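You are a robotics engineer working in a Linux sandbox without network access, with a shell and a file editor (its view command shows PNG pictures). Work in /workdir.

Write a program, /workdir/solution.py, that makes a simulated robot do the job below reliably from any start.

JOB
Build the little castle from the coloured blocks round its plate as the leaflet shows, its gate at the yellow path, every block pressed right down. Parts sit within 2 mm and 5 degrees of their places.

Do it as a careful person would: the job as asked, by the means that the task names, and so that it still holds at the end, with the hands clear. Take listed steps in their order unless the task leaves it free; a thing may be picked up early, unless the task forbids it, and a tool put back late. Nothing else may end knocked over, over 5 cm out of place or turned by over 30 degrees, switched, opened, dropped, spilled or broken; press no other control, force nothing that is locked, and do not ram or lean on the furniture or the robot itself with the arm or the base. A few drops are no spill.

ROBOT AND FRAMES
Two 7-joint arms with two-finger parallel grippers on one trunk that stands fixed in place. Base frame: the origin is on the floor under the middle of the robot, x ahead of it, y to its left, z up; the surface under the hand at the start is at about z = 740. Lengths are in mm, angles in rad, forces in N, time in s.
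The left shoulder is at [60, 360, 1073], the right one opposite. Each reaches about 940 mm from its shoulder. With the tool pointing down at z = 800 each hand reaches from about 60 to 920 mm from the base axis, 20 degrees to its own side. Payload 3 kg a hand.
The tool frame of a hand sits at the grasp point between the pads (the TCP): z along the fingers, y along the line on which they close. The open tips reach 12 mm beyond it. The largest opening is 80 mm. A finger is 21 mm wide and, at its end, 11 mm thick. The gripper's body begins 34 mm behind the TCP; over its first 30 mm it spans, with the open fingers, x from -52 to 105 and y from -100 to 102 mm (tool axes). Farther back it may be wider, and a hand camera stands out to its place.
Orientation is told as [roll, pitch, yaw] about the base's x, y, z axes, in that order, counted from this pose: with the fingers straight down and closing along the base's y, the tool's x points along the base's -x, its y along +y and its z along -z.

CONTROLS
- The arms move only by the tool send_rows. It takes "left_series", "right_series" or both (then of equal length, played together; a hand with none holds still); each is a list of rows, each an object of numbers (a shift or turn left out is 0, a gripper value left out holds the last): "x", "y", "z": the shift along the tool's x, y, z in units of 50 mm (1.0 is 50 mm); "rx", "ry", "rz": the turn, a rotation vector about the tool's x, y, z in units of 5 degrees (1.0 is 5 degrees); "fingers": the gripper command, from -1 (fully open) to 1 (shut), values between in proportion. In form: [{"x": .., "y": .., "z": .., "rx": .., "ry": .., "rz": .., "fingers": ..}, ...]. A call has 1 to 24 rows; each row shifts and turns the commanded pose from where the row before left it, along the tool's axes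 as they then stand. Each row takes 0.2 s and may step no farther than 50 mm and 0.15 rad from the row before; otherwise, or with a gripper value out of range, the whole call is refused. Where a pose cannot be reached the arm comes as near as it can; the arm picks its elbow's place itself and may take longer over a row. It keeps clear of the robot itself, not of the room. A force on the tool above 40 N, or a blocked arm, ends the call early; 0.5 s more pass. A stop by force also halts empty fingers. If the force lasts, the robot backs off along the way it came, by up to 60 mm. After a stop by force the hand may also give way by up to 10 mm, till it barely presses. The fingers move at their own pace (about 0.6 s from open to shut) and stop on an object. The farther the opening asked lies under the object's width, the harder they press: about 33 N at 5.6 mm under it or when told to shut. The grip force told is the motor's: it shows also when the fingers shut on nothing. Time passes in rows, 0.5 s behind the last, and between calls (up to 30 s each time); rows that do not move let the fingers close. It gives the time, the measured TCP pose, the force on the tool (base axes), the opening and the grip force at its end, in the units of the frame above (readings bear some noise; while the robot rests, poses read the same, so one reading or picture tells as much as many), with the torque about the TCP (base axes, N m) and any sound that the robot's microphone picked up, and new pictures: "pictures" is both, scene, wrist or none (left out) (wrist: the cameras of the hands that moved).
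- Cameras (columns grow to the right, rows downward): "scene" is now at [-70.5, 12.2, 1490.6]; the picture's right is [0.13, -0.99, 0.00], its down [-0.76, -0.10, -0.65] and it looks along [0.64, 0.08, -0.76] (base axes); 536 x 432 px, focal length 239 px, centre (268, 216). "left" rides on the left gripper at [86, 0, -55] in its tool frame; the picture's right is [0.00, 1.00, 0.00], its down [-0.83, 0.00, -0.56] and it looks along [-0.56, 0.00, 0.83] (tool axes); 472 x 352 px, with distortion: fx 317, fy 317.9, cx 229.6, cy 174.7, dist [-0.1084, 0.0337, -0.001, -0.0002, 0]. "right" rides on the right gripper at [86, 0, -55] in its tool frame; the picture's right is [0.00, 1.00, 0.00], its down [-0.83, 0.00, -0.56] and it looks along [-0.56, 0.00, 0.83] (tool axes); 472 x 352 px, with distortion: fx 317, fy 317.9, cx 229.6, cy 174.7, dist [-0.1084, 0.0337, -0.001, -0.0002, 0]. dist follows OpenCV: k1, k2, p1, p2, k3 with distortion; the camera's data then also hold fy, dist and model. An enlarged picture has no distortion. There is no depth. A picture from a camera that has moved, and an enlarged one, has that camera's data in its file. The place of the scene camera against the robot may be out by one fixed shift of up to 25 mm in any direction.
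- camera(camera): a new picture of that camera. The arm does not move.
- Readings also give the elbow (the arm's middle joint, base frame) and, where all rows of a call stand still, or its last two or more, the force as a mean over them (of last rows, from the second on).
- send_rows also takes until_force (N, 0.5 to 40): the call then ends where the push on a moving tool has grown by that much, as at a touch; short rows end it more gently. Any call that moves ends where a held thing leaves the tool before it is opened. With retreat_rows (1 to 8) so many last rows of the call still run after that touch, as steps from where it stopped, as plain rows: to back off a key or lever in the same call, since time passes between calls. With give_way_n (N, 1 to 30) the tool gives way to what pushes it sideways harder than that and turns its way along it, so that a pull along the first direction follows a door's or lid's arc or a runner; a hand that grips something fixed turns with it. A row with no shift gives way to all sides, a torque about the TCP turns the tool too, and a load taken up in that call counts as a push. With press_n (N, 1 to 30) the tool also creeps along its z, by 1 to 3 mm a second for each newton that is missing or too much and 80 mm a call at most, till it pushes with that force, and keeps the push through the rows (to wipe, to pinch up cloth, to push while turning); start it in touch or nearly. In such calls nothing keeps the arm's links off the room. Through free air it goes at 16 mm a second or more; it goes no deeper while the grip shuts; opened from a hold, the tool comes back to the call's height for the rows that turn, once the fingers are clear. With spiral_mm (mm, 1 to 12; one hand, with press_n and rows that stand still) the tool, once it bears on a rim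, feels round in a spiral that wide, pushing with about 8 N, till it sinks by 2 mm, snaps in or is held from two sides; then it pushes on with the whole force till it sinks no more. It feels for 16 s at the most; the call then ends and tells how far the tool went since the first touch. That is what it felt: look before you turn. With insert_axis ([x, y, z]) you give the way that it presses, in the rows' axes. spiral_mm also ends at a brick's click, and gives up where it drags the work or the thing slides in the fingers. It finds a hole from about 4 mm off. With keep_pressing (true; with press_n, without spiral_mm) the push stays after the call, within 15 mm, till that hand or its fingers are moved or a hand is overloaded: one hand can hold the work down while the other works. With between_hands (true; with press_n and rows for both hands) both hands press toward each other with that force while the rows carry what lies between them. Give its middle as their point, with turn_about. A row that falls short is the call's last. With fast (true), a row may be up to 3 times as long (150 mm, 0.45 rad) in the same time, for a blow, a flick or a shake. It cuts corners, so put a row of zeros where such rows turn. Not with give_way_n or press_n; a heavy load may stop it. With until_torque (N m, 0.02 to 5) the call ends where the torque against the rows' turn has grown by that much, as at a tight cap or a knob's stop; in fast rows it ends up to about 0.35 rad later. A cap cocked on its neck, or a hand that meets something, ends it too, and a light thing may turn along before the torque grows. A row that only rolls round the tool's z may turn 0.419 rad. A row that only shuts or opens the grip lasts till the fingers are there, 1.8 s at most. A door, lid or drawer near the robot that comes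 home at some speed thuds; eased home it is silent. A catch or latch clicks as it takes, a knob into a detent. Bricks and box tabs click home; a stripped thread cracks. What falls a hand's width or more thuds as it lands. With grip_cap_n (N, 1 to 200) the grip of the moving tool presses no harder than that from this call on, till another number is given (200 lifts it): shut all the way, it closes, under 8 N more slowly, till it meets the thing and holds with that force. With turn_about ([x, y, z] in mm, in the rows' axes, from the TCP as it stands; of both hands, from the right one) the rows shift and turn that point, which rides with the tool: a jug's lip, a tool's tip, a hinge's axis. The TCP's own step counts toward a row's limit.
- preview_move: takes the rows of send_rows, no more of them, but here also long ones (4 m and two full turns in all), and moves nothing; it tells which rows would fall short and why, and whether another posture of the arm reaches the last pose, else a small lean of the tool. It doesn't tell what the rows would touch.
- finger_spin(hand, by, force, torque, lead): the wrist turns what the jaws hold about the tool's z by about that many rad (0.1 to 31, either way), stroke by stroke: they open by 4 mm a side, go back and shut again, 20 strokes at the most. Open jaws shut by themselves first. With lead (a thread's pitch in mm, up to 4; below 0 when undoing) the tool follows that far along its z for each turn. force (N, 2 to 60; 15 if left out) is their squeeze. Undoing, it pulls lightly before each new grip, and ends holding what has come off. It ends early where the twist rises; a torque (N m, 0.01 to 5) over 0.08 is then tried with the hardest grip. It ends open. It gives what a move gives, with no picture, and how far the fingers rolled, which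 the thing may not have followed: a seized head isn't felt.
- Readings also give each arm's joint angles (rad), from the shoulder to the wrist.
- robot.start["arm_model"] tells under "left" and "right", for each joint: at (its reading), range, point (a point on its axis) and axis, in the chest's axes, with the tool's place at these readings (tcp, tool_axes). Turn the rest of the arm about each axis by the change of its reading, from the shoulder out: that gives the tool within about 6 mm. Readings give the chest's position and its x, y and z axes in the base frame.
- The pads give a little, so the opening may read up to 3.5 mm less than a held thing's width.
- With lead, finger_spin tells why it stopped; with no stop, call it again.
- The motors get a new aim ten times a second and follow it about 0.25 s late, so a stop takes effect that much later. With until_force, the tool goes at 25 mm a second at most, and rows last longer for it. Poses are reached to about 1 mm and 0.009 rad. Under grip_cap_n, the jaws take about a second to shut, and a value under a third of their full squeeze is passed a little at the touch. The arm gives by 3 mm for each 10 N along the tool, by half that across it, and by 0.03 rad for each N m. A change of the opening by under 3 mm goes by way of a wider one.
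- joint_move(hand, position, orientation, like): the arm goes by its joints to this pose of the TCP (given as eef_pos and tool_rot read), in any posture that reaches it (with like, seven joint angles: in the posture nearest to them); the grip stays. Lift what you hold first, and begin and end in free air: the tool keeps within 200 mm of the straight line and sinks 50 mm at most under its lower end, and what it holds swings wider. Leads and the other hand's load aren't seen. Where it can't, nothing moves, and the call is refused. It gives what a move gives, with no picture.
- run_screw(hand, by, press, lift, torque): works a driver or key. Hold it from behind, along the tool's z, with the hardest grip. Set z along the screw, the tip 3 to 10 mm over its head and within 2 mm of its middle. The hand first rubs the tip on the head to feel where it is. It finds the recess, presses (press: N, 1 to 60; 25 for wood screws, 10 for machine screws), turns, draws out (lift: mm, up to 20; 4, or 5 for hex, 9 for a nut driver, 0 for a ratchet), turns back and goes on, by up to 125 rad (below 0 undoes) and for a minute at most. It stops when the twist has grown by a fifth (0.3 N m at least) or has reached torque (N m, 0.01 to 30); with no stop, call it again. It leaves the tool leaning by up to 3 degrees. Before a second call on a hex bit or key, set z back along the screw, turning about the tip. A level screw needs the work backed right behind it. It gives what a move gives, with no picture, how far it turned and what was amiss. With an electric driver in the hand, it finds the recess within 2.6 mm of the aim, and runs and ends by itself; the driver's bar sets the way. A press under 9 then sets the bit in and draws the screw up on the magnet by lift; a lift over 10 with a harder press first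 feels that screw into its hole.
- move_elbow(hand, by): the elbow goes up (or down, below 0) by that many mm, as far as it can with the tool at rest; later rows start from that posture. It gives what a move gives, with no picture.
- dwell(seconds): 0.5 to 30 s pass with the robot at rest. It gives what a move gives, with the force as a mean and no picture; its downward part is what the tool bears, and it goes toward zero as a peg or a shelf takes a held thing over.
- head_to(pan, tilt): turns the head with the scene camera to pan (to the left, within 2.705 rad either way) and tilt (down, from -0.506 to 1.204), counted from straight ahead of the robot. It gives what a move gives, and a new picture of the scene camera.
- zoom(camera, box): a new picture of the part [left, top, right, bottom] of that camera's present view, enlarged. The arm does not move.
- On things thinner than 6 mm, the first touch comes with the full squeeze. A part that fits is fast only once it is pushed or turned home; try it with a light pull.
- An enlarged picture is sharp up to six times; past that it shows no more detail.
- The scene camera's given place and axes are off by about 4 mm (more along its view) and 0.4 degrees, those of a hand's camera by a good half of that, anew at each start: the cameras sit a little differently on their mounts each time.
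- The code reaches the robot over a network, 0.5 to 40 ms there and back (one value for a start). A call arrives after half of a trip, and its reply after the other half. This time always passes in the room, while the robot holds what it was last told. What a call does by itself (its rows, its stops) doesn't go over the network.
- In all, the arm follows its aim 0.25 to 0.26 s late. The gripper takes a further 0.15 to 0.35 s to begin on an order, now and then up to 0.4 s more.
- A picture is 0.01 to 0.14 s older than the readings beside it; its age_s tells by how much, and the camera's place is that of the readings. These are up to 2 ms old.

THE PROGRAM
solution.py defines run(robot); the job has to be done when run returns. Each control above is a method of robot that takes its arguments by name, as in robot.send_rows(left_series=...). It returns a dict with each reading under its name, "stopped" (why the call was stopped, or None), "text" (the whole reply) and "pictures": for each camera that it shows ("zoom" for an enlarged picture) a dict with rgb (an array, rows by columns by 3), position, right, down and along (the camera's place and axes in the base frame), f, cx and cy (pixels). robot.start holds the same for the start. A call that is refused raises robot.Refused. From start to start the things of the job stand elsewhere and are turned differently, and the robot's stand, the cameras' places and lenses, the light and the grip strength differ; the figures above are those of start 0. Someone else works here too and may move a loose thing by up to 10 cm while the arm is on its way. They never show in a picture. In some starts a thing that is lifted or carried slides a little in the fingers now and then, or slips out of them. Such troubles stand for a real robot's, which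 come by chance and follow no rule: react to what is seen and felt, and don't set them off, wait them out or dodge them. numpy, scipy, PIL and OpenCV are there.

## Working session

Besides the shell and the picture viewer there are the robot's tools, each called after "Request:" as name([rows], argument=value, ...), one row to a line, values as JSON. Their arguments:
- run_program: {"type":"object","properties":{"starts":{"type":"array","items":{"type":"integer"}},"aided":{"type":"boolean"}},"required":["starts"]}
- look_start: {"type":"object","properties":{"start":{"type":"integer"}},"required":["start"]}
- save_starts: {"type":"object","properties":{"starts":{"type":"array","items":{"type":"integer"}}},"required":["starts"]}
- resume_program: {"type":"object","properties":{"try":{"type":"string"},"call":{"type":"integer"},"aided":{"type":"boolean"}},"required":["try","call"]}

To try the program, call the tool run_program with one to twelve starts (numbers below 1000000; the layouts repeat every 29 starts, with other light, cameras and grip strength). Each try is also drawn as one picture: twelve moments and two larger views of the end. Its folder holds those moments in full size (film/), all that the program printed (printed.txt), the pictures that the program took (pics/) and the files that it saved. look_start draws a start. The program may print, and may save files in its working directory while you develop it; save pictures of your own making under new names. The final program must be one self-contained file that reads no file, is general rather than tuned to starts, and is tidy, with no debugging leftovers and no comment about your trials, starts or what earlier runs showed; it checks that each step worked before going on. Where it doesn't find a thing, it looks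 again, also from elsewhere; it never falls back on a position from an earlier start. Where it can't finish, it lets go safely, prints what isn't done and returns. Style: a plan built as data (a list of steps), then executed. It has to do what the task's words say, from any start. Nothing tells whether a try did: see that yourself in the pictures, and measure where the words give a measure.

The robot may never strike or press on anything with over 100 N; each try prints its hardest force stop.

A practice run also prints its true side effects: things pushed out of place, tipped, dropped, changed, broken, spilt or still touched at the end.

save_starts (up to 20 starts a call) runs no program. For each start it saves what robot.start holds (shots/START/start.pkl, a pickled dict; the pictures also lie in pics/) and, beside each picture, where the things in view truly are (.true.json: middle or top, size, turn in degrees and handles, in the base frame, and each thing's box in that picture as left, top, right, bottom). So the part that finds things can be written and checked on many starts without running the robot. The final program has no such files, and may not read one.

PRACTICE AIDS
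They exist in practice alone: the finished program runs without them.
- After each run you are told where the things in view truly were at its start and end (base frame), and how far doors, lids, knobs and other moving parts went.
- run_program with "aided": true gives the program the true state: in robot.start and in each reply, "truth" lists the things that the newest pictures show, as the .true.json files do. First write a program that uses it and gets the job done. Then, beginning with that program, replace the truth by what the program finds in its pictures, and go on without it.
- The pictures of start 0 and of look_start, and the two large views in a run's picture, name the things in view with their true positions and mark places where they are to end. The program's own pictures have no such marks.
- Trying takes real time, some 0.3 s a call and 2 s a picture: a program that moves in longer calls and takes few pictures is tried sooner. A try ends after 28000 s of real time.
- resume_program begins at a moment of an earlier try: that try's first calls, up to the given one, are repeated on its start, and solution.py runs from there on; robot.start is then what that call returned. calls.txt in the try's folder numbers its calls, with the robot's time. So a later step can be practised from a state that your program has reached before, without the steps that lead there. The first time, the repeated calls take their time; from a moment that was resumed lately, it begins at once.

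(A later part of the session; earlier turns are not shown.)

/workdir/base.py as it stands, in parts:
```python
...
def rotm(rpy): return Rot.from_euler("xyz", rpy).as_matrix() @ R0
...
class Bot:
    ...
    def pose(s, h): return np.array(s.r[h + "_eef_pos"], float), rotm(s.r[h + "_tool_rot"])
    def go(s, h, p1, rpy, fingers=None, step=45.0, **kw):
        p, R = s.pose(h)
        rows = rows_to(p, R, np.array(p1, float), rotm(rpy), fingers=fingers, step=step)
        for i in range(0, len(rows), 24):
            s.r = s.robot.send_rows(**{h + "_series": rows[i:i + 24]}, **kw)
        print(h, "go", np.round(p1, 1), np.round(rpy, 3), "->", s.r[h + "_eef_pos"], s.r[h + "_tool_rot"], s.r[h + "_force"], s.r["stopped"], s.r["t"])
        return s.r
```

View /workdir/tmp/m.png

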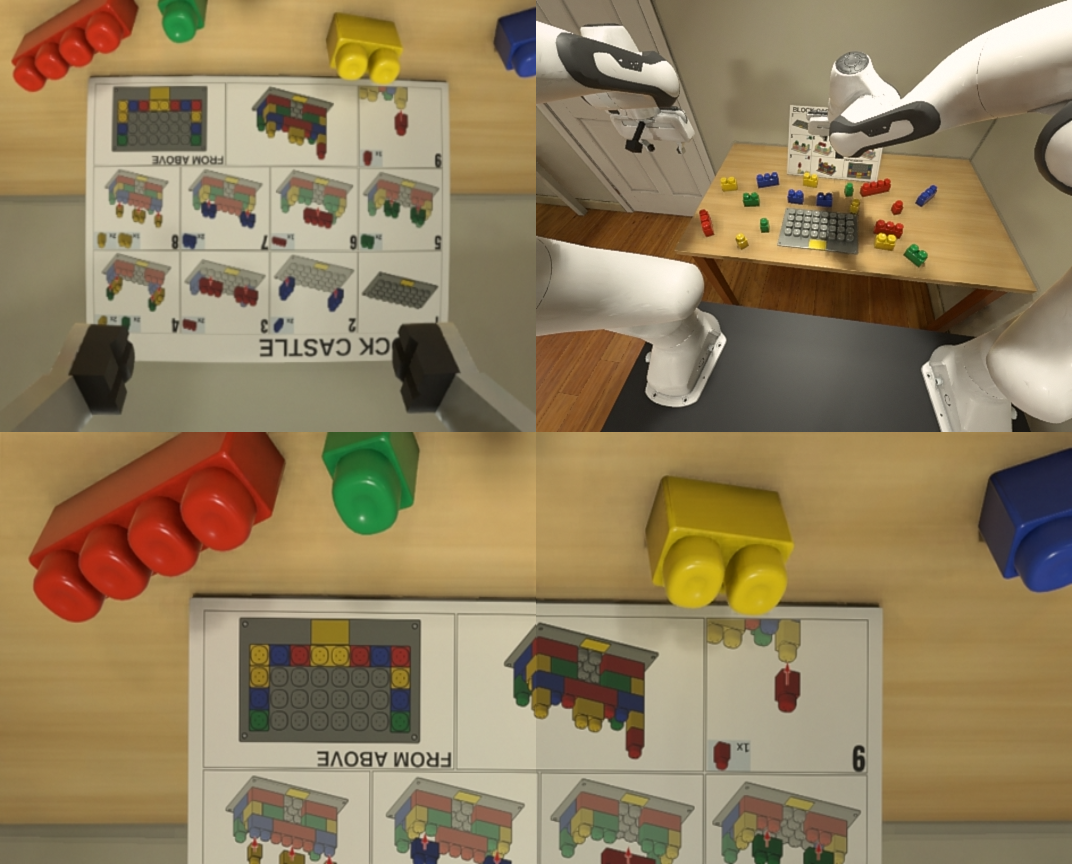

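```bash
cd /workdir; cat base.py > solution.py; cat >> solution.py <<'E'
def run(robot):
    b = Bot(robot)
    b.go("left", [464, 500, 1085], [0, 0, 0])
    b.go("right", [620, 0, 1060], [0, -0.45, 0], fingers=-1)
    ims = []
    for cy in (238, 170, 102):
        for cx in (352, 277, 198, 121):
            if cy == 102 and cx == 277: cx = 257
            if cy == 102 and cx == 121: cx = 140
            r = robot.zoom(camera="right", box=[cx - 47, cy - 35, cx + 47, cy + 35])
            ims.append(r["pictures"]["zoom"]["rgb"][::-1, ::-1, ::-1])
    for k in range(3):
        cv2.imwrite(f"leaf{k}.png", cv2.resize(np.vstack([np.hstack(ims[4*k:4*k+2]), np.hstack(ims[4*k+2:4*k+4])]), None, fx=1.6, fy=1.6, interpolation=cv2.INTER_CUBIC))
E
```

```text
(no output)
```

Request:
run_program(starts=[0])

```text
start 0: the program ran to its end; ended at 4 s after 14 calls; force stops 0; side effects: none; picture: runs/005_start0/film.png
truly, at the start (base frame, mm): three-stud castle block middle [720.0, 294.0, 769.0], turned -69.0 degrees; three-stud castle block middle [706.0, -397.0, 769.0], turned 137.0 degrees; three-stud castle block middle [505.0, -219.0, 769.0], turned -98.0 degrees; three-stud castle block middle [449.0, 474.0, 769.0], turned 31.0 degrees; two-stud castle block middle [443.0, -200.0, 769.0], turned -94.0 degrees; two-stud castle block middle [743.0, 103.0, 769.0], turned -98.0 degrees; one-stud castle block middle [464.0, 248.0, 769.0], turned -79.0 degrees; one-stud castle block middle [702.0, -70.0, 769.0], turned 105.0 degrees; two-stud castle block middle [591.0, 336.0, 769.0], turned -80.0 degrees; two-stud castle block middle [402.0, -301.0, 769.0], turned 46.0 degrees; four-stud castle block middle [729.0, -185.0, 769.0], turned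 -67.0 degrees; two-stud castle block middle [629.0, 153.0, 769.0], turned -93.0 degrees; two-stud castle block middle [629.0, 31.0, 769.0], turned -86.0 degrees; one-stud castle block middle [608.0, -96.0, 769.0], turned -109.0 degrees; one-stud castle block middle [383.0, 314.0, 769.0], turned -134.0 degrees; two-stud castle block middle [672.0, 460.0, 769.0], turned -75.0 degrees
truly, at the end (base frame, mm): three-stud castle block middle [720.0, 294.0, 769.0], turned -69.0 degrees; three-stud castle block middle [706.0, -397.0, 769.0], turned 137.0 degrees; three-stud castle block middle [505.0, -219.0, 769.0], turned -98.0 degrees; three-stud castle block middle [449.0, 474.0, 769.0], turned 31.0 degrees; two-stud castle block middle [443.0, -200.0, 769.0], turned -94.0 degrees; two-stud castle block middle [743.0, 103.0, 769.0], turned -98.0 degrees; one-stud castle block middle [464.0, 248.0, 769.0], turned -79.0 degrees; one-stud castle block middle [702.0, -70.0, 769.0], turned 105.0 degrees; two-stud castle block middle [591.0, 336.0, 769.0], turned -80.0 degrees; two-stud castle block middle [402.0, -301.0, 769.0], turned 46.0 degrees; four-stud castle block middle [729.0, -185.0, 769.0], turned -67.0 degrees; two-stud castle block middle [629.0, 153.0, 769.0], turned -93.0 degrees; two-stud castle block middle [629.0, 31.0, 769.0], turned -86.0 degrees; one-stud castle block middle [608.0, -96.0, 769.0], turned -109.0 degrees; one-stud castle block middle [383.0, 314.0, 769.0], turned -134.0 degrees; two-stud castle block middle [672.0, 460.0, 769.0], turned -75.0 degrees
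left go [ 464  500 1085] [0 0 0] -> [464.6, 500.1, 1087.0] [0.0, 0.0, 0.0] [0.2, 0.1, 0.3] None 2.1
right go [ 620    0 1060] [ 0.   -0.45  0.  ] -> [620.0, -0.2, 1059.4] [-0.004, -0.45, 0.004] [-0.7, 0.2, -0.1] None 3.4
```

View /workdir/runs/005_start0/leaf0.png

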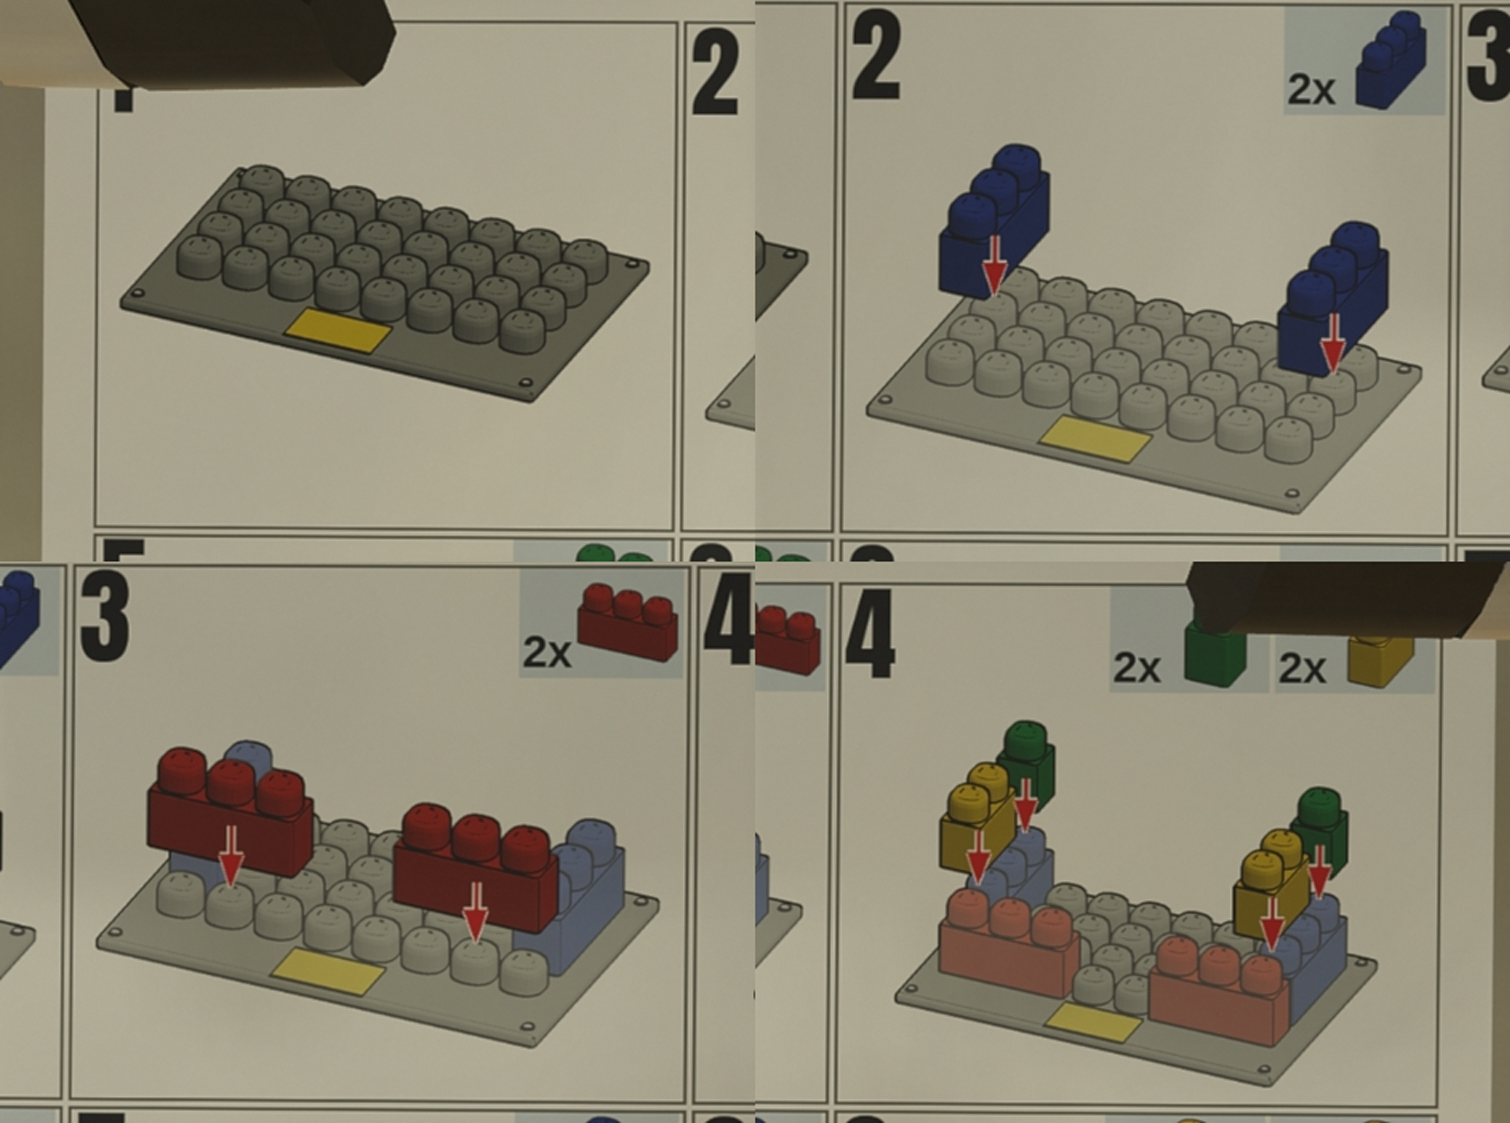

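View /workdir/runs/005_start0/leaf1.png

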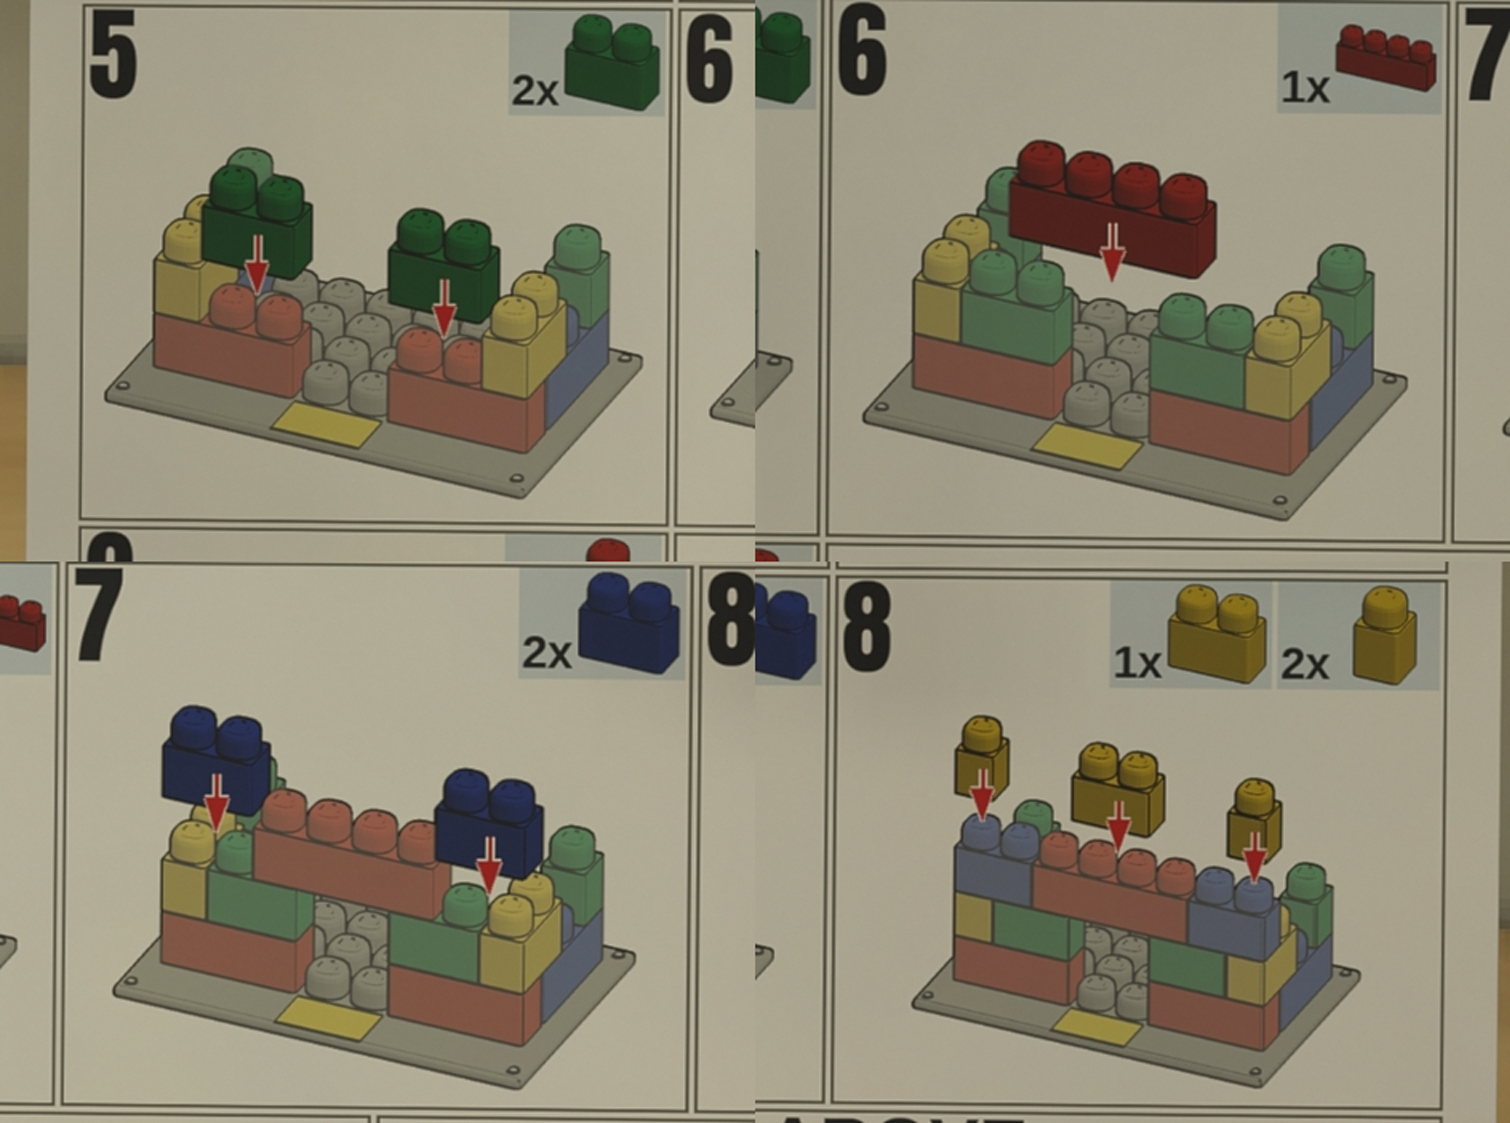

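View /workdir/runs/005_start0/leaf2.png

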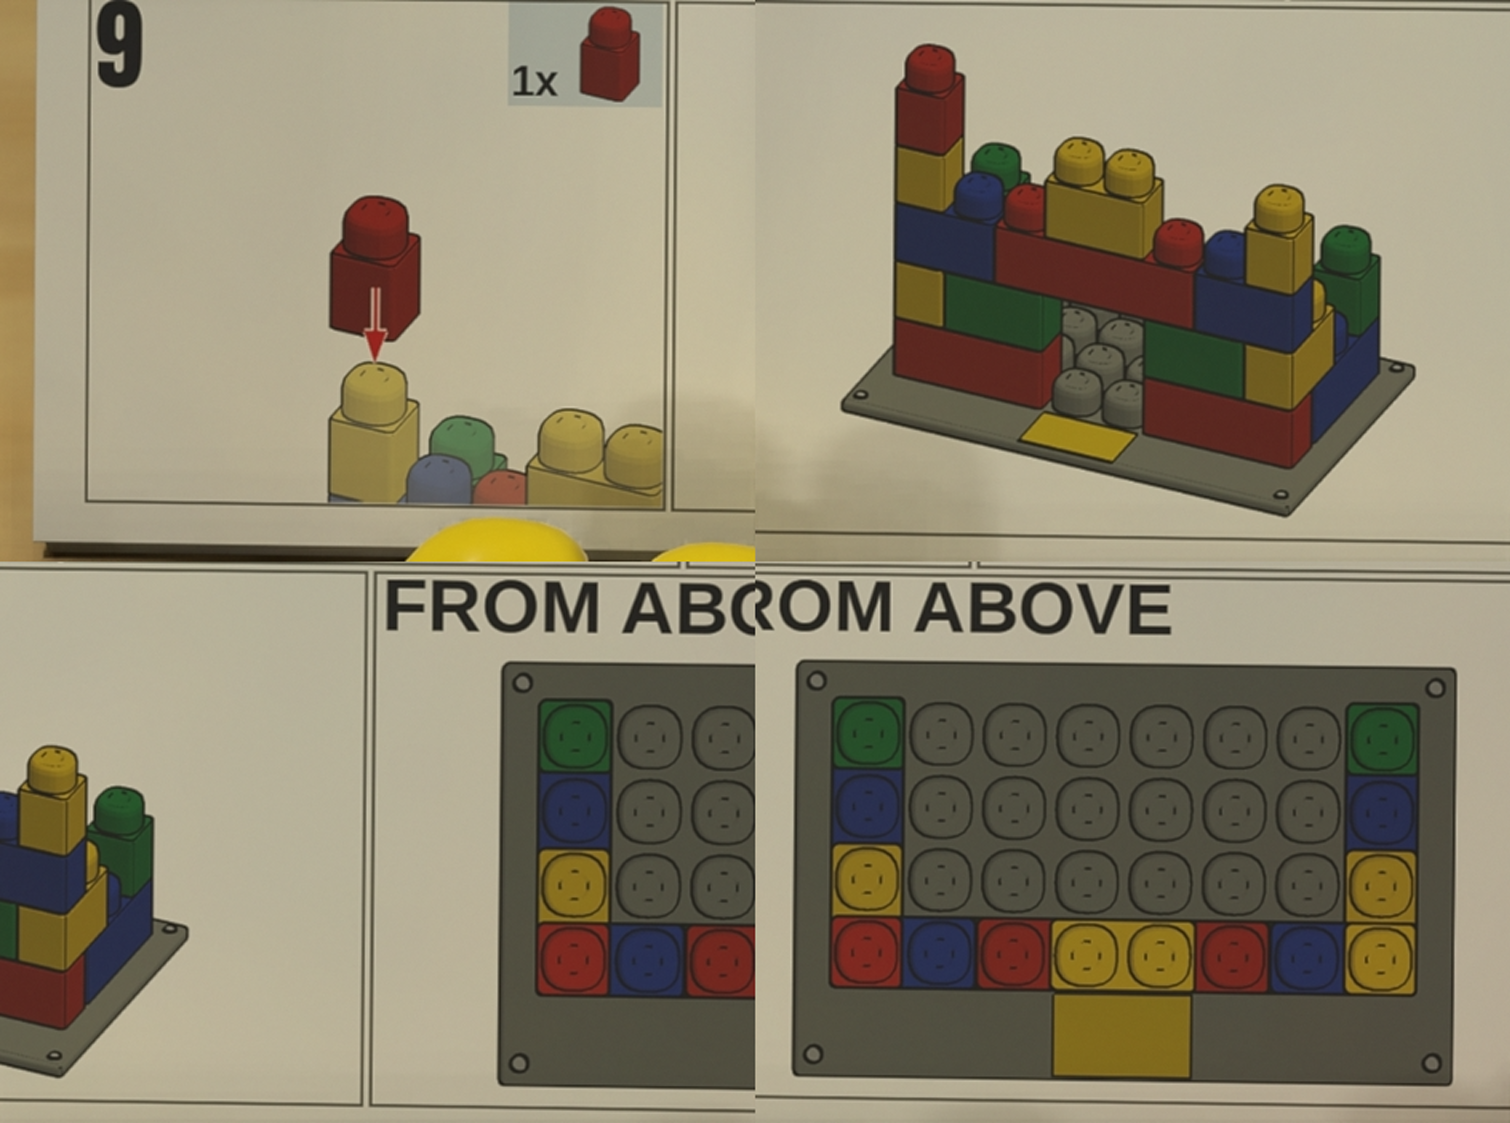

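```bash
cd /workdir
python3 -c "
import pickle, cv2, numpy as np, json
from scipy.spatial.transform import Rotation as Rot
R0=np.diag([-1.,1,-1])
np.set_printoptions(precision=4,suppress=True,linewidth=200)
def poly(t):
    a=np.radians(t['yaw']);R=np.array([[np.cos(a),-np.sin(a)],[np.sin(a),np.cos(a)]])
    return (np.array([[1,1],[1,-1],[-1,-1],[-1,1]])*np.array(t['size'][:2])/2)@R.T+t['centre'][:2]
def gap(P,Q):
    return min(min(-cv2.pointPolygonTest(Q.astype('f4'),tuple(map(float,p)),True) for p in P),min(-cv2.pointPolygonTest(P.astype('f4'),tuple(map(float,p)),True) for p in Q))
ims=[]
for s in range(20):
    d=pickle.load(open(f'shots/{s}/start.pkl','rb'))
    o=''
    for h in ('left','right'):
        p=d['pictures'][h]
        o+=f\" {R0.T@(p['position']-d[h+'_eef_pos'])} {p['right']} {p['along'][0]} f {p['f']} {p['cx']} {p['cy']} k {p['dist'][0]} {p['rgb'].shape[:2]}\"
    t=json.load(open(f'shots/{s}/pics/000_scene.true.json'))['things']
    P=[poly(x) for x in t]
    g=sorted(gap(P[i],P[j]) for i in range(len(P)) for j in range(i))
    A=np.vstack(P)
    print(s,o, d['pictures']['scene']['f'],np.round(g[:3]),A.min(0).round(),A.max(0).round())
    ims.append(cv2.resize(d['pictures']['right']['rgb'][:,:,::-1],(354,264)))
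m=np.vstack([np.hstack(ims[i*4:i*4+4]) for i in range(5)])
cv2.imwrite('tmp/m.png',m)
"
```

```text
0  [ 85.9   0.8 -56. ] [ 0.0014  1.     -0.0008] 0.5614 f 317.0 229.6 174.7 k -0.1084 (352, 472) [ 85.2  -1.2 -54.6] [ 0.0009  1.     -0.0009] 0.5613 f 317.0 229.6 174.7 k -0.1084 (352, 472) 239.1 [29. 34. 36.] [ 360. -443.] [770. 514.]
1  [ 85.6  -0.7 -55.9] [-0.0004  1.      0.0006] 0.5625 f 317.0 229.6 174.7 k -0.1084 (352, 472) [ 85.9   1.1 -54.5] [-0.0001  1.      0.0006] 0.5625 f 317.0 229.6 174.7 k -0.1084 (352, 472) 270.6 [18. 37. 37.] [ 353. -421.] [771. 430.]
2  [ 85.7   0.5 -55.9] [-0.0005  1.      0.0004] 0.5624 f 317.0 229.6 174.7 k -0.1084 (352, 472) [ 85.1  -0.6 -54.6] [-0.0006  1.      0.0004] 0.5624 f 317.0 229.6 174.7 k -0.1084 (352, 472) 238.4 [18. 25. 34.] [ 350. -573.] [720. 372.]
3  [ 84.7   0.4 -55.9] [-0.0007  1.     -0.0004] 0.5636 f 317.0 229.6 174.7 k -0.1084 (352, 472) [ 86.5  -0.6 -54.5] [-0.0006  1.     -0.0001] 0.5638 f 317.0 229.6 174.7 k -0.1084 (352, 472) 232.8 [15. 18. 21.] [ 354. -655.] [776. 299.]
4  [ 85.2   0.6 -55.9] [0.0002 1.     0.0004] 0.5629 f 317.0 229.6 174.7 k -0.1084 (352, 472) [ 86.   -1.2 -54.4] [0.0003 1.     0.0004] 0.5629 f 317.0 229.6 174.7 k -0.1084 (352, 472) 209.7 [27. 27. 35.] [ 501. -540.] [846. 394.]
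5  [ 85.1  -1.1 -56.3] [0.0002 1.     0.0009] 0.5612 f 317.0 229.6 174.7 k -0.1084 (352, 472) [ 85.8   1.1 -54.3] [0.0006 1.     0.0013] 0.5612 f 317.0 229.6 174.7 k -0.1084 (352, 472) 256.9 [20. 22. 30.] [ 325. -590.] [742. 254.]
6  [ 86.7   0.5 -56. ] [-0.0024  1.     -0.0018] 0.5621 f 317.0 229.6 174.7 k -0.1084 (352, 472) [ 84.3  -0.6 -54.4] [-0.002   1.     -0.0017] 0.5623 f 317.0 229.6 174.7 k -0.1084 (352, 472) 235.8 [26. 27. 28.] [ 353. -486.] [751. 443.]
7  [ 86.4   0.2 -55.7] [-0.0007  1.     -0.0016] 0.5636 f 317.0 229.6 174.7 k -0.1084 (352, 472) [ 84.7  -0.4 -54.5] [-0.0006  1.     -0.0012] 0.5634 f 317.0 229.6 174.7 k -0.1084 (352, 472) 266.8 [18. 24. 24.] [ 398. -576.] [719. 276.]
8  [ 84.9   0.4 -56. ] [-0.003   1.     -0.0016] 0.5625 f 317.0 229.6 174.7 k -0.1084 (352, 472) [ 86.4  -0.9 -54.4] [-0.0027  1.     -0.0015] 0.5627 f 317.0 229.6 174.7 k -0.1084 (352, 472) 214.9 [28. 35. 35.] [ 355. -695.] [719. 306.]
9  [ 85.2   0.4 -55.9] [0.0005 1.     0.0007] 0.5634 f 317.0 229.6 174.7 k -0.1084 (352, 472) [ 86.   -0.8 -54.5] [0.0005 1.     0.0007] 0.5636 f 317.0 229.6 174.7 k -0.1084 (352, 472) 223.8 [19. 19. 29.] [ 414. -639.] [848. 349.]
10  [ 85.8  -0.9 -56.1] [0.0013 1.     0.001 ] 0.5607 f 317.0 229.6 174.7 k -0.1084 (352, 472) [ 85.7   1.1 -54.4] [0.0011 1.     0.0012] 0.5608 f 317.0 229.6 174.7 k -0.1084 (352, 472) 239.3 [19. 27. 33.] [ 458. -620.] [840. 353.]
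11  [ 86.3  -0.5 -56.1] [-0.0005  1.      0.0009] 0.5617 f 317.0 229.6 174.7 k -0.1084 (352, 472) [ 84.8   0.8 -54.2] [-0.0006  1.      0.001 ] 0.5614 f 317.0 229.6 174.7 k -0.1084 (352, 472) 233.3 [23. 23. 29.] [ 506. -553.] [945. 385.]
12  [ 84.7   0.4 -56.1] [-0.0003  1.      0.0001] 0.5632 f 317.0 229.6 174.7 k -0.1084 (352, 472) [ 86.5  -0.7 -54.1] [-0.0002  1.      0.0002] 0.5635 f 317.0 229.6 174.7 k -0.1084 (352, 472) 205.5 [15. 19. 31.] [ 483. -526.] [896. 384.]
13  [ 84.9  -0.9 -56.2] [-0.0005  1.      0.0005] 0.5607 f 317.0 229.6 174.7 k -0.1084 (352, 472) [ 86.2   1.2 -54.4] [-0.0019  1.      0.0005] 0.5614 f 317.0 229.6 174.7 k -0.1084 (352, 472) 204.8 [17. 33. 46.] [ 347. -515.] [772. 329.]
14  [ 86.5   0.  -56.1] [ 0.0003  1.     -0.0005] 0.5616 f 317.0 229.6 174.7 k -0.1084 (352, 472) [ 84.6   0.3 -54.3] [-0.0001  1.     -0.0005] 0.5615 f 317.0 229.6 174.7 k -0.1084 (352, 472) 216.2 [25. 28. 36.] [ 412. -547.] [831. 358.]
15  [ 86.5   0.4 -55.9] [0. 1. 0.] 0.5621 f 317.0 229.6 174.7 k -0.1084 (352, 472) [ 84.5  -0.7 -54.3] [ 0.0002  1.     -0.0003] 0.5619 f 317.0 229.6 174.7 k -0.1084 (352, 472) 229.2 [21. 24. 26.] [ 457. -544.] [801. 435.]
16  [ 85.7  -0.7 -55.9] [-0.0015  1.     -0.0011] 0.5629 f 317.0 229.6 174.7 k -0.1084 (352, 472) [ 85.9   1.3 -54.4] [-0.0011  1.     -0.001 ] 0.5627 f 317.0 229.6 174.7 k -0.1084 (352, 472) 252.0 [36. 37. 38.] [ 423. -523.] [831. 390.]
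17  [ 85.3   0.3 -56.2] [-0.0013  1.      0.0005] 0.5625 f 317.0 229.6 174.7 k -0.1084 (352, 472) [ 86.6  -0.9 -54.3] [-0.0012  1.      0.0006] 0.5628 f 317.0 229.6 174.7 k -0.1084 (352, 472) 208.1 [21. 30. 30.] [ 461. -487.] [927. 359.]
18  [ 85.9   0.8 -56.2] [-0.0007  1.     -0.0007] 0.5631 f 317.0 229.6 174.7 k -0.1084 (352, 472) [ 84.9  -1.4 -54.4] [-0.0012  1.     -0.0005] 0.5631 f 317.0 229.6 174.7 k -0.1084 (352, 472) 246.7 [31. 32. 33.] [ 302. -540.] [686. 392.]
19  [ 85.5   0.8 -56.3] [-0.0004  1.     -0.0005] 0.5629 f 317.0 229.6 174.7 k -0.1084 (352, 472) [ 85.9  -1.4 -54. ] [-0.0006  1.     -0.0007] 0.563 f 317.0 229.6 174.7 k -0.1084 (352, 472) 242.4 [18. 20. 20.] [ 484. -539.] [834. 348.]
```

View /workdir/tmp/m.png

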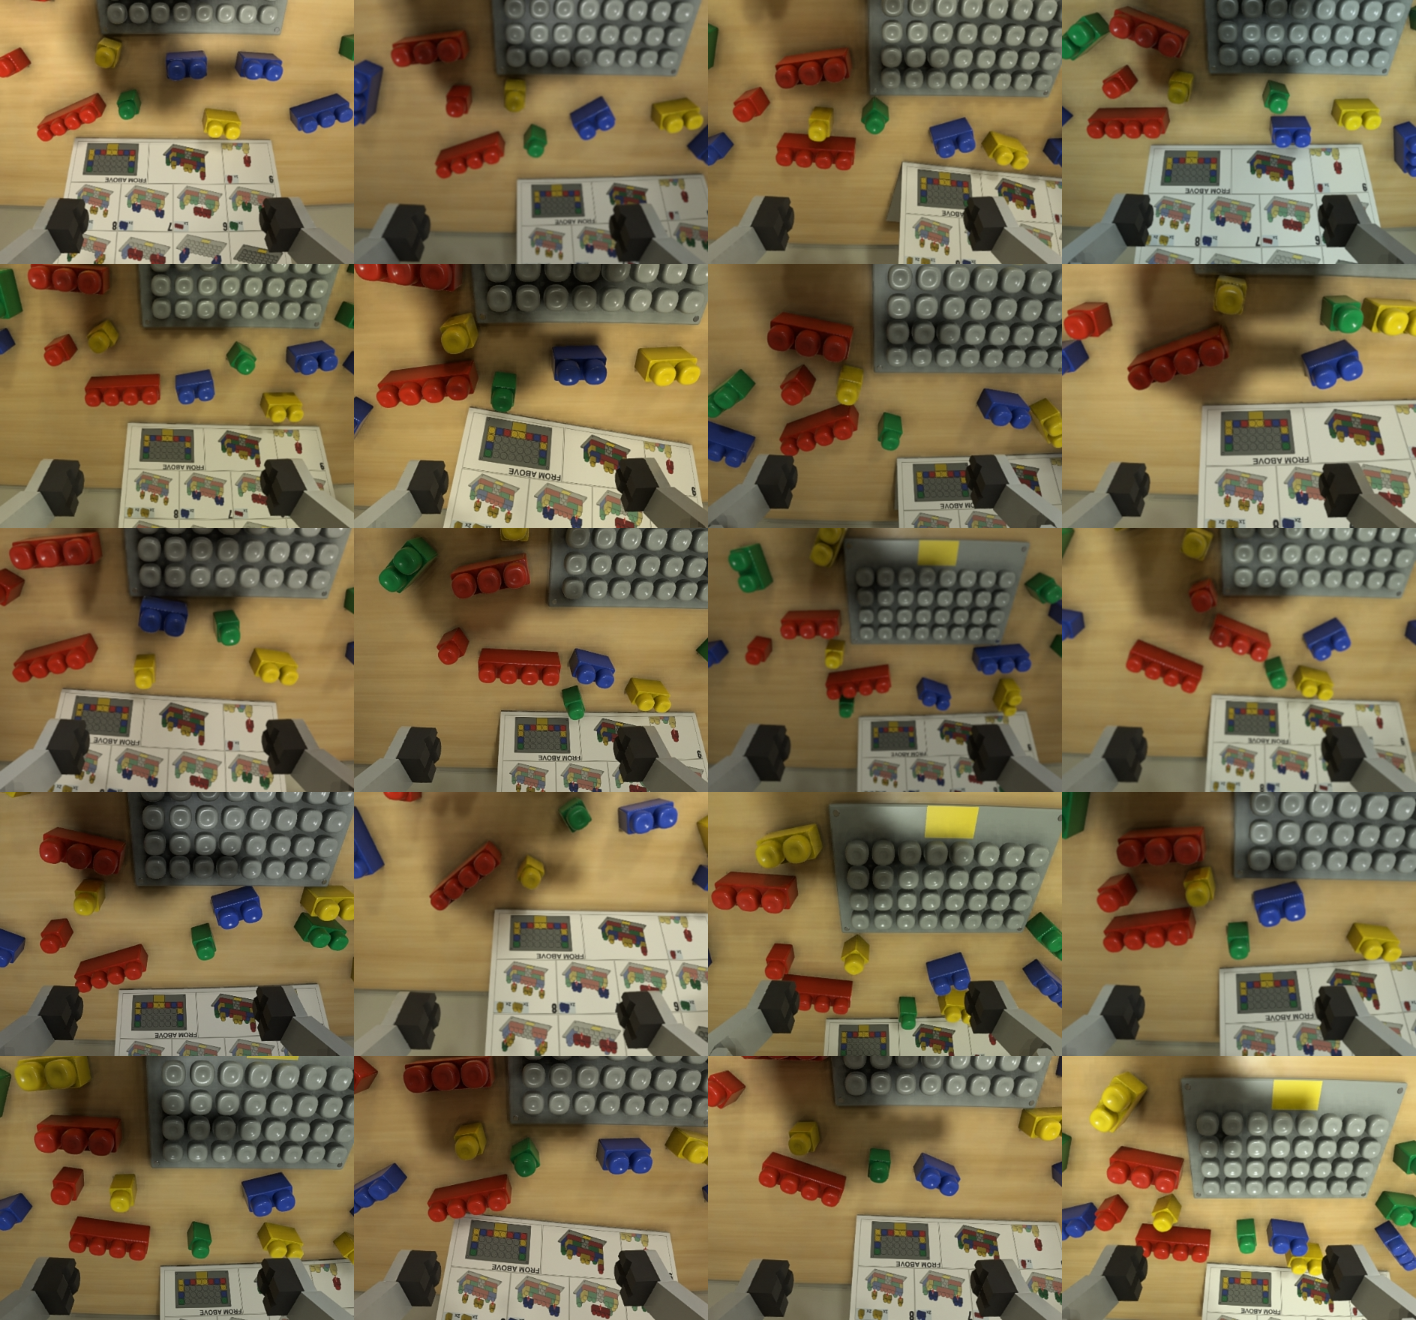

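```bash
cd /workdir; python3 -c "
import pickle, cv2, numpy as np, json
np.set_printoptions(precision=4,suppress=True,linewidth=200)
ims=[]
for s in range(20):
    d=pickle.load(open(f'shots/{s}/start.pkl','rb'))
    t=json.load(open(f'shots/{s}/pics/000_scene.true.json'))['things']
    D=[(round(min(np.hypot(x['centre'][0]-60,x['centre'][1]-y) for y in (360,-360))),x['name'][:3],x['centre'][:2],x['yaw']) for x in t]
    print(s,sorted(D)[::-1][:3])
    p=d['pictures']['scene']
    X,Y=np.meshgrid(np.arange(1150,250,-3.),np.arange(650,-800,-3.),indexing='ij')
    P=np.stack([X,Y,0*X+745],-1)-p['position']
    z=P@p['along']
    im=cv2.remap(p['rgb'][:,:,::-1],(P@p['right']/z*p['f']+p['cx']).astype('f4'),(P@p['down']/z*p['f']+p['cy']).astype('f4'),cv2.INTER_CUBIC)
    for y in (360,-360): cv2.circle(im,(int((650-y)/3),int((1150-60)/3)),int(800/3),(255,255,0),1)
    cv2.putText(im,str(s),(5,20),0,0.7,(0,255,255),2)
    ims.append(im)
ims=[ims[i] for i in (0,4,5,8,9,10,11,12,13,17,18,19)]
cv2.imwrite('tmp/m.png',np.vstack([np.hstack(ims[i*3:i*3+3]) for i in range(4)]))
"
```

```text
0 [(730, 'two', [743.0, 103.0], -98.0), (704, 'one', [702.0, -70.0], 105.0), (692, 'fou', [729.0, -185.0], -67.0)]
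1 [(692, 'two', [652.0, 2.0], -56.0), (692, 'one', [699.0, -95.0], -30.0), (687, 'fou', [732.0, -217.0], -69.0)]
2 [(699, 'two', [678.0, 33.0], -108.0), (658, 'two', [650.0, -69.0], -71.0), (651, 'thr', [685.0, 178.0], -88.0)]
3 [(722, 'thr', [724.0, 76.0], -157.0), (657, 'two', [644.0, -58.0], -88.0), (650, 'two', [681.0, -168.0], -89.0)]
4 [(829, 'two', [829.0, 51.0], -89.0), (763, 'two', [784.0, -119.0], -78.0), (740, 'one', [729.0, -44.0], -29.0)]
5 [(660, 'thr', [694.0, -545.0], 138.0), (607, 'two', [584.0, -53.0], -87.0), (594, 'thr', [587.0, 85.0], -105.0)]
6 [(668, 'thr', [717.0, 242.0], -95.0), (661, 'one', [680.0, -132.0], 70.0), (659, 'thr', [715.0, -434.0], 65.0)]
7 [(669, 'two', [689.0, -132.0], -68.0), (667, 'thr', [672.0, 96.0], -92.0), (644, 'thr', [683.0, -525.0], 98.0)]
8 [(694, 'two', [693.0, -76.0], -99.0), (652, 'thr', [663.0, 111.0], -74.0), (646, 'one', [702.0, -290.0], -87.0)]
9 [(791, 'two', [794.0, -64.0], -99.0), (772, 'two', [824.0, 249.0], -77.0), (767, 'one', [811.0, -203.0], -158.0)]
10 [(796, 'two', [806.0, 82.0], 179.0), (783, 'two', [794.0, -86.0], -112.0), (767, 'one', [822.0, -275.0], 85.0)]
11 [(857, 'two', [911.0, 258.0], -132.0), (849, 'two', [845.0, -37.0], -107.0), (799, 'one', [820.0, -112.0], 23.0)]
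12 [(809, 'two', [859.0, 231.0], 20.0), (781, 'fou', [835.0, -265.0], -70.0), (759, 'one', [773.0, -101.0], -70.0)]
13 [(704, 'thr', [725.0, 129.0], -98.0), (668, 'one', [712.0, -215.0], -121.0), (659, 'fou', [718.0, -322.0], -52.0)]
14 [(799, 'two', [794.0, -45.0], -101.0), (784, 'one', [813.0, -143.0], -95.0), (720, 'thr', [739.0, 121.0], -127.0)]
15 [(777, 'two', [780.0, 68.0], -98.0), (745, 'one', [775.0, -150.0], 5.0), (704, 'two', [712.0, -95.0], -74.0)]
16 [(787, 'two', [769.0, 18.0], -105.0), (762, 'two', [801.0, 181.0], -117.0), (739, 'one', [762.0, -129.0], -18.0)]
17 [(844, 'two', [899.0, 267.0], -114.0), (743, 'thr', [781.0, 179.0], -57.0), (743, 'fou', [798.0, -276.0], -77.0)]
18 [(654, 'two', [637.0, -52.0], -114.0), (600, 'one', [620.0, -145.0], -97.0), (593, 'fou', [646.0, -268.0], -112.0)]
19 [(813, 'two', [813.0, -53.0], -99.0), (763, 'thr', [787.0, 129.0], -137.0), (743, 'two', [754.0, -94.0], -101.0)]
```

View /workdir/tmp/m.png

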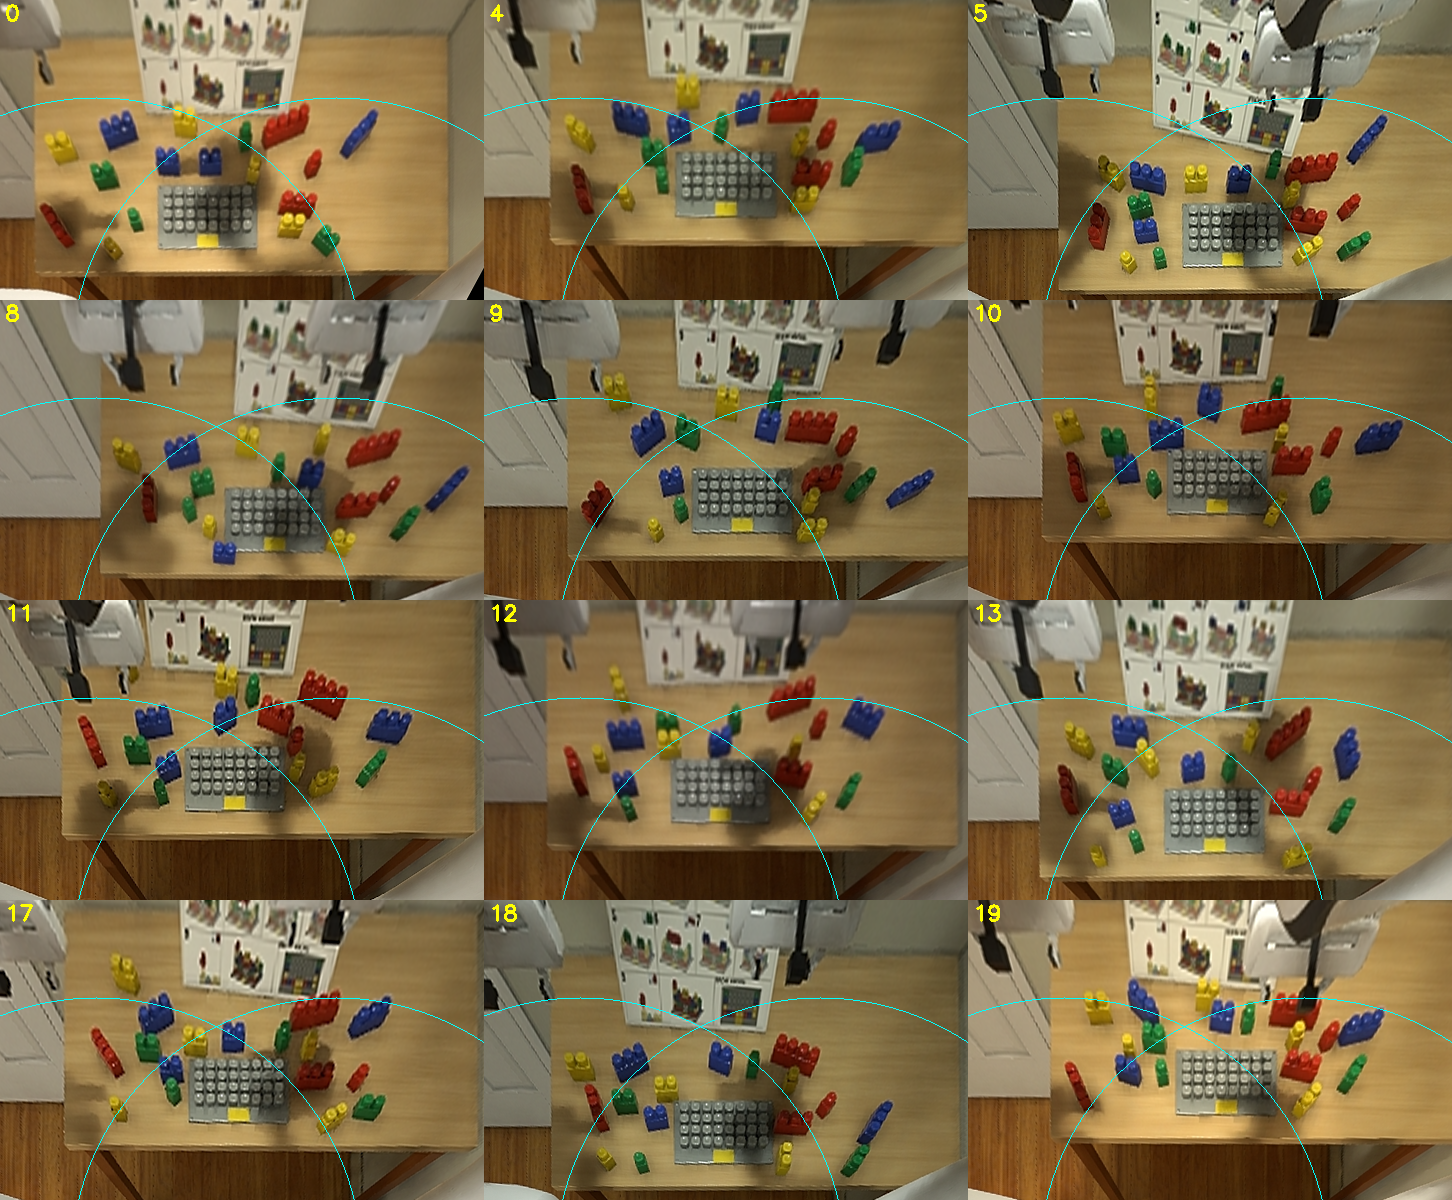

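```bash
cd /workdir; cat base.py > solution.py; cat >> solution.py <<'E'
def run(robot):
    b = Bot(robot)
    D = []
    def keep(r, tag, h):
        D.append(dict(tag=tag, hand=h, r={k: v for k, v in r.items() if k != "arm_model"}))
    b.go("left", [400, 480, 1050], [0, 0, 0])
    h = "right"
    p, R = b.pose(h)
    for tgt, rpy in (([850, -37, 770], [0, 0, 0]), ([500, 0, 800], [0, 0, -1.57]), ([500, 0, 800], [0, 0, 1.57])):
        rv = np.degrees(Rot.from_matrix(R.T @ rotm(rpy)).as_rotvec()) / 5
        d = R.T @ (np.array(tgt) - p) / 50
        r = robot.preview_move(right_series=[dict(zip(("x", "y", "z", "rx", "ry", "rz"), map(float, [*d, *rv])))])
        print(r.keys(), r["text"])
    c = np.array([490, 40, 745.])
    for yaw, pitch, dist in ((0, .596, 330), (0, 0, 300), (1.57, 0, 300), (1.57, .5, 260), (3.0, 0.2, 280), (0, .596, 200), (1.57, 0, 200)):
        R = rotm([0, pitch, yaw])
        cam = c - R @ np.array([-.56, 0, .83]) * dist
        keep(b.go(h, cam - R @ np.array([86, 0, -55.]), [0, pitch, yaw], fingers=-1, pictures="wrist"), "plate", h)
        keep(robot.camera(camera=h), "plate_again", h)
    for (x, y, a) in ((505, -219, -98), (443, -200, -94), (608, -96, -109), (402, -301, 46), (706, -397, 137), (729, -185, -67)):
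        yaw = np.radians(a % 180)
        keep(b.go(h, [x, y, 850], [0, 0, yaw], pictures="wrist"), "block", h)
        keep(robot.zoom(camera=h, box=[130, 60, 330, 210]), "blockzoom", h)
    b.go(h, [400, -100, 1000], [0, 0, 0])
    b.go(h, [450, 0, 1080], [0, -1.0, 0], pictures="scene")
    pickle.dump(D, open("data.pkl", "wb"))
    b.go(h, [400, -200, 950], [0, 0, 0])
    b.go("left", [400, 200, 950], [0, 0, 0])
    b.go("left", [400, 120, 950], [-1.0, 0, -1.57 * 0], pictures="both")
E
```

```text
(no output)
```

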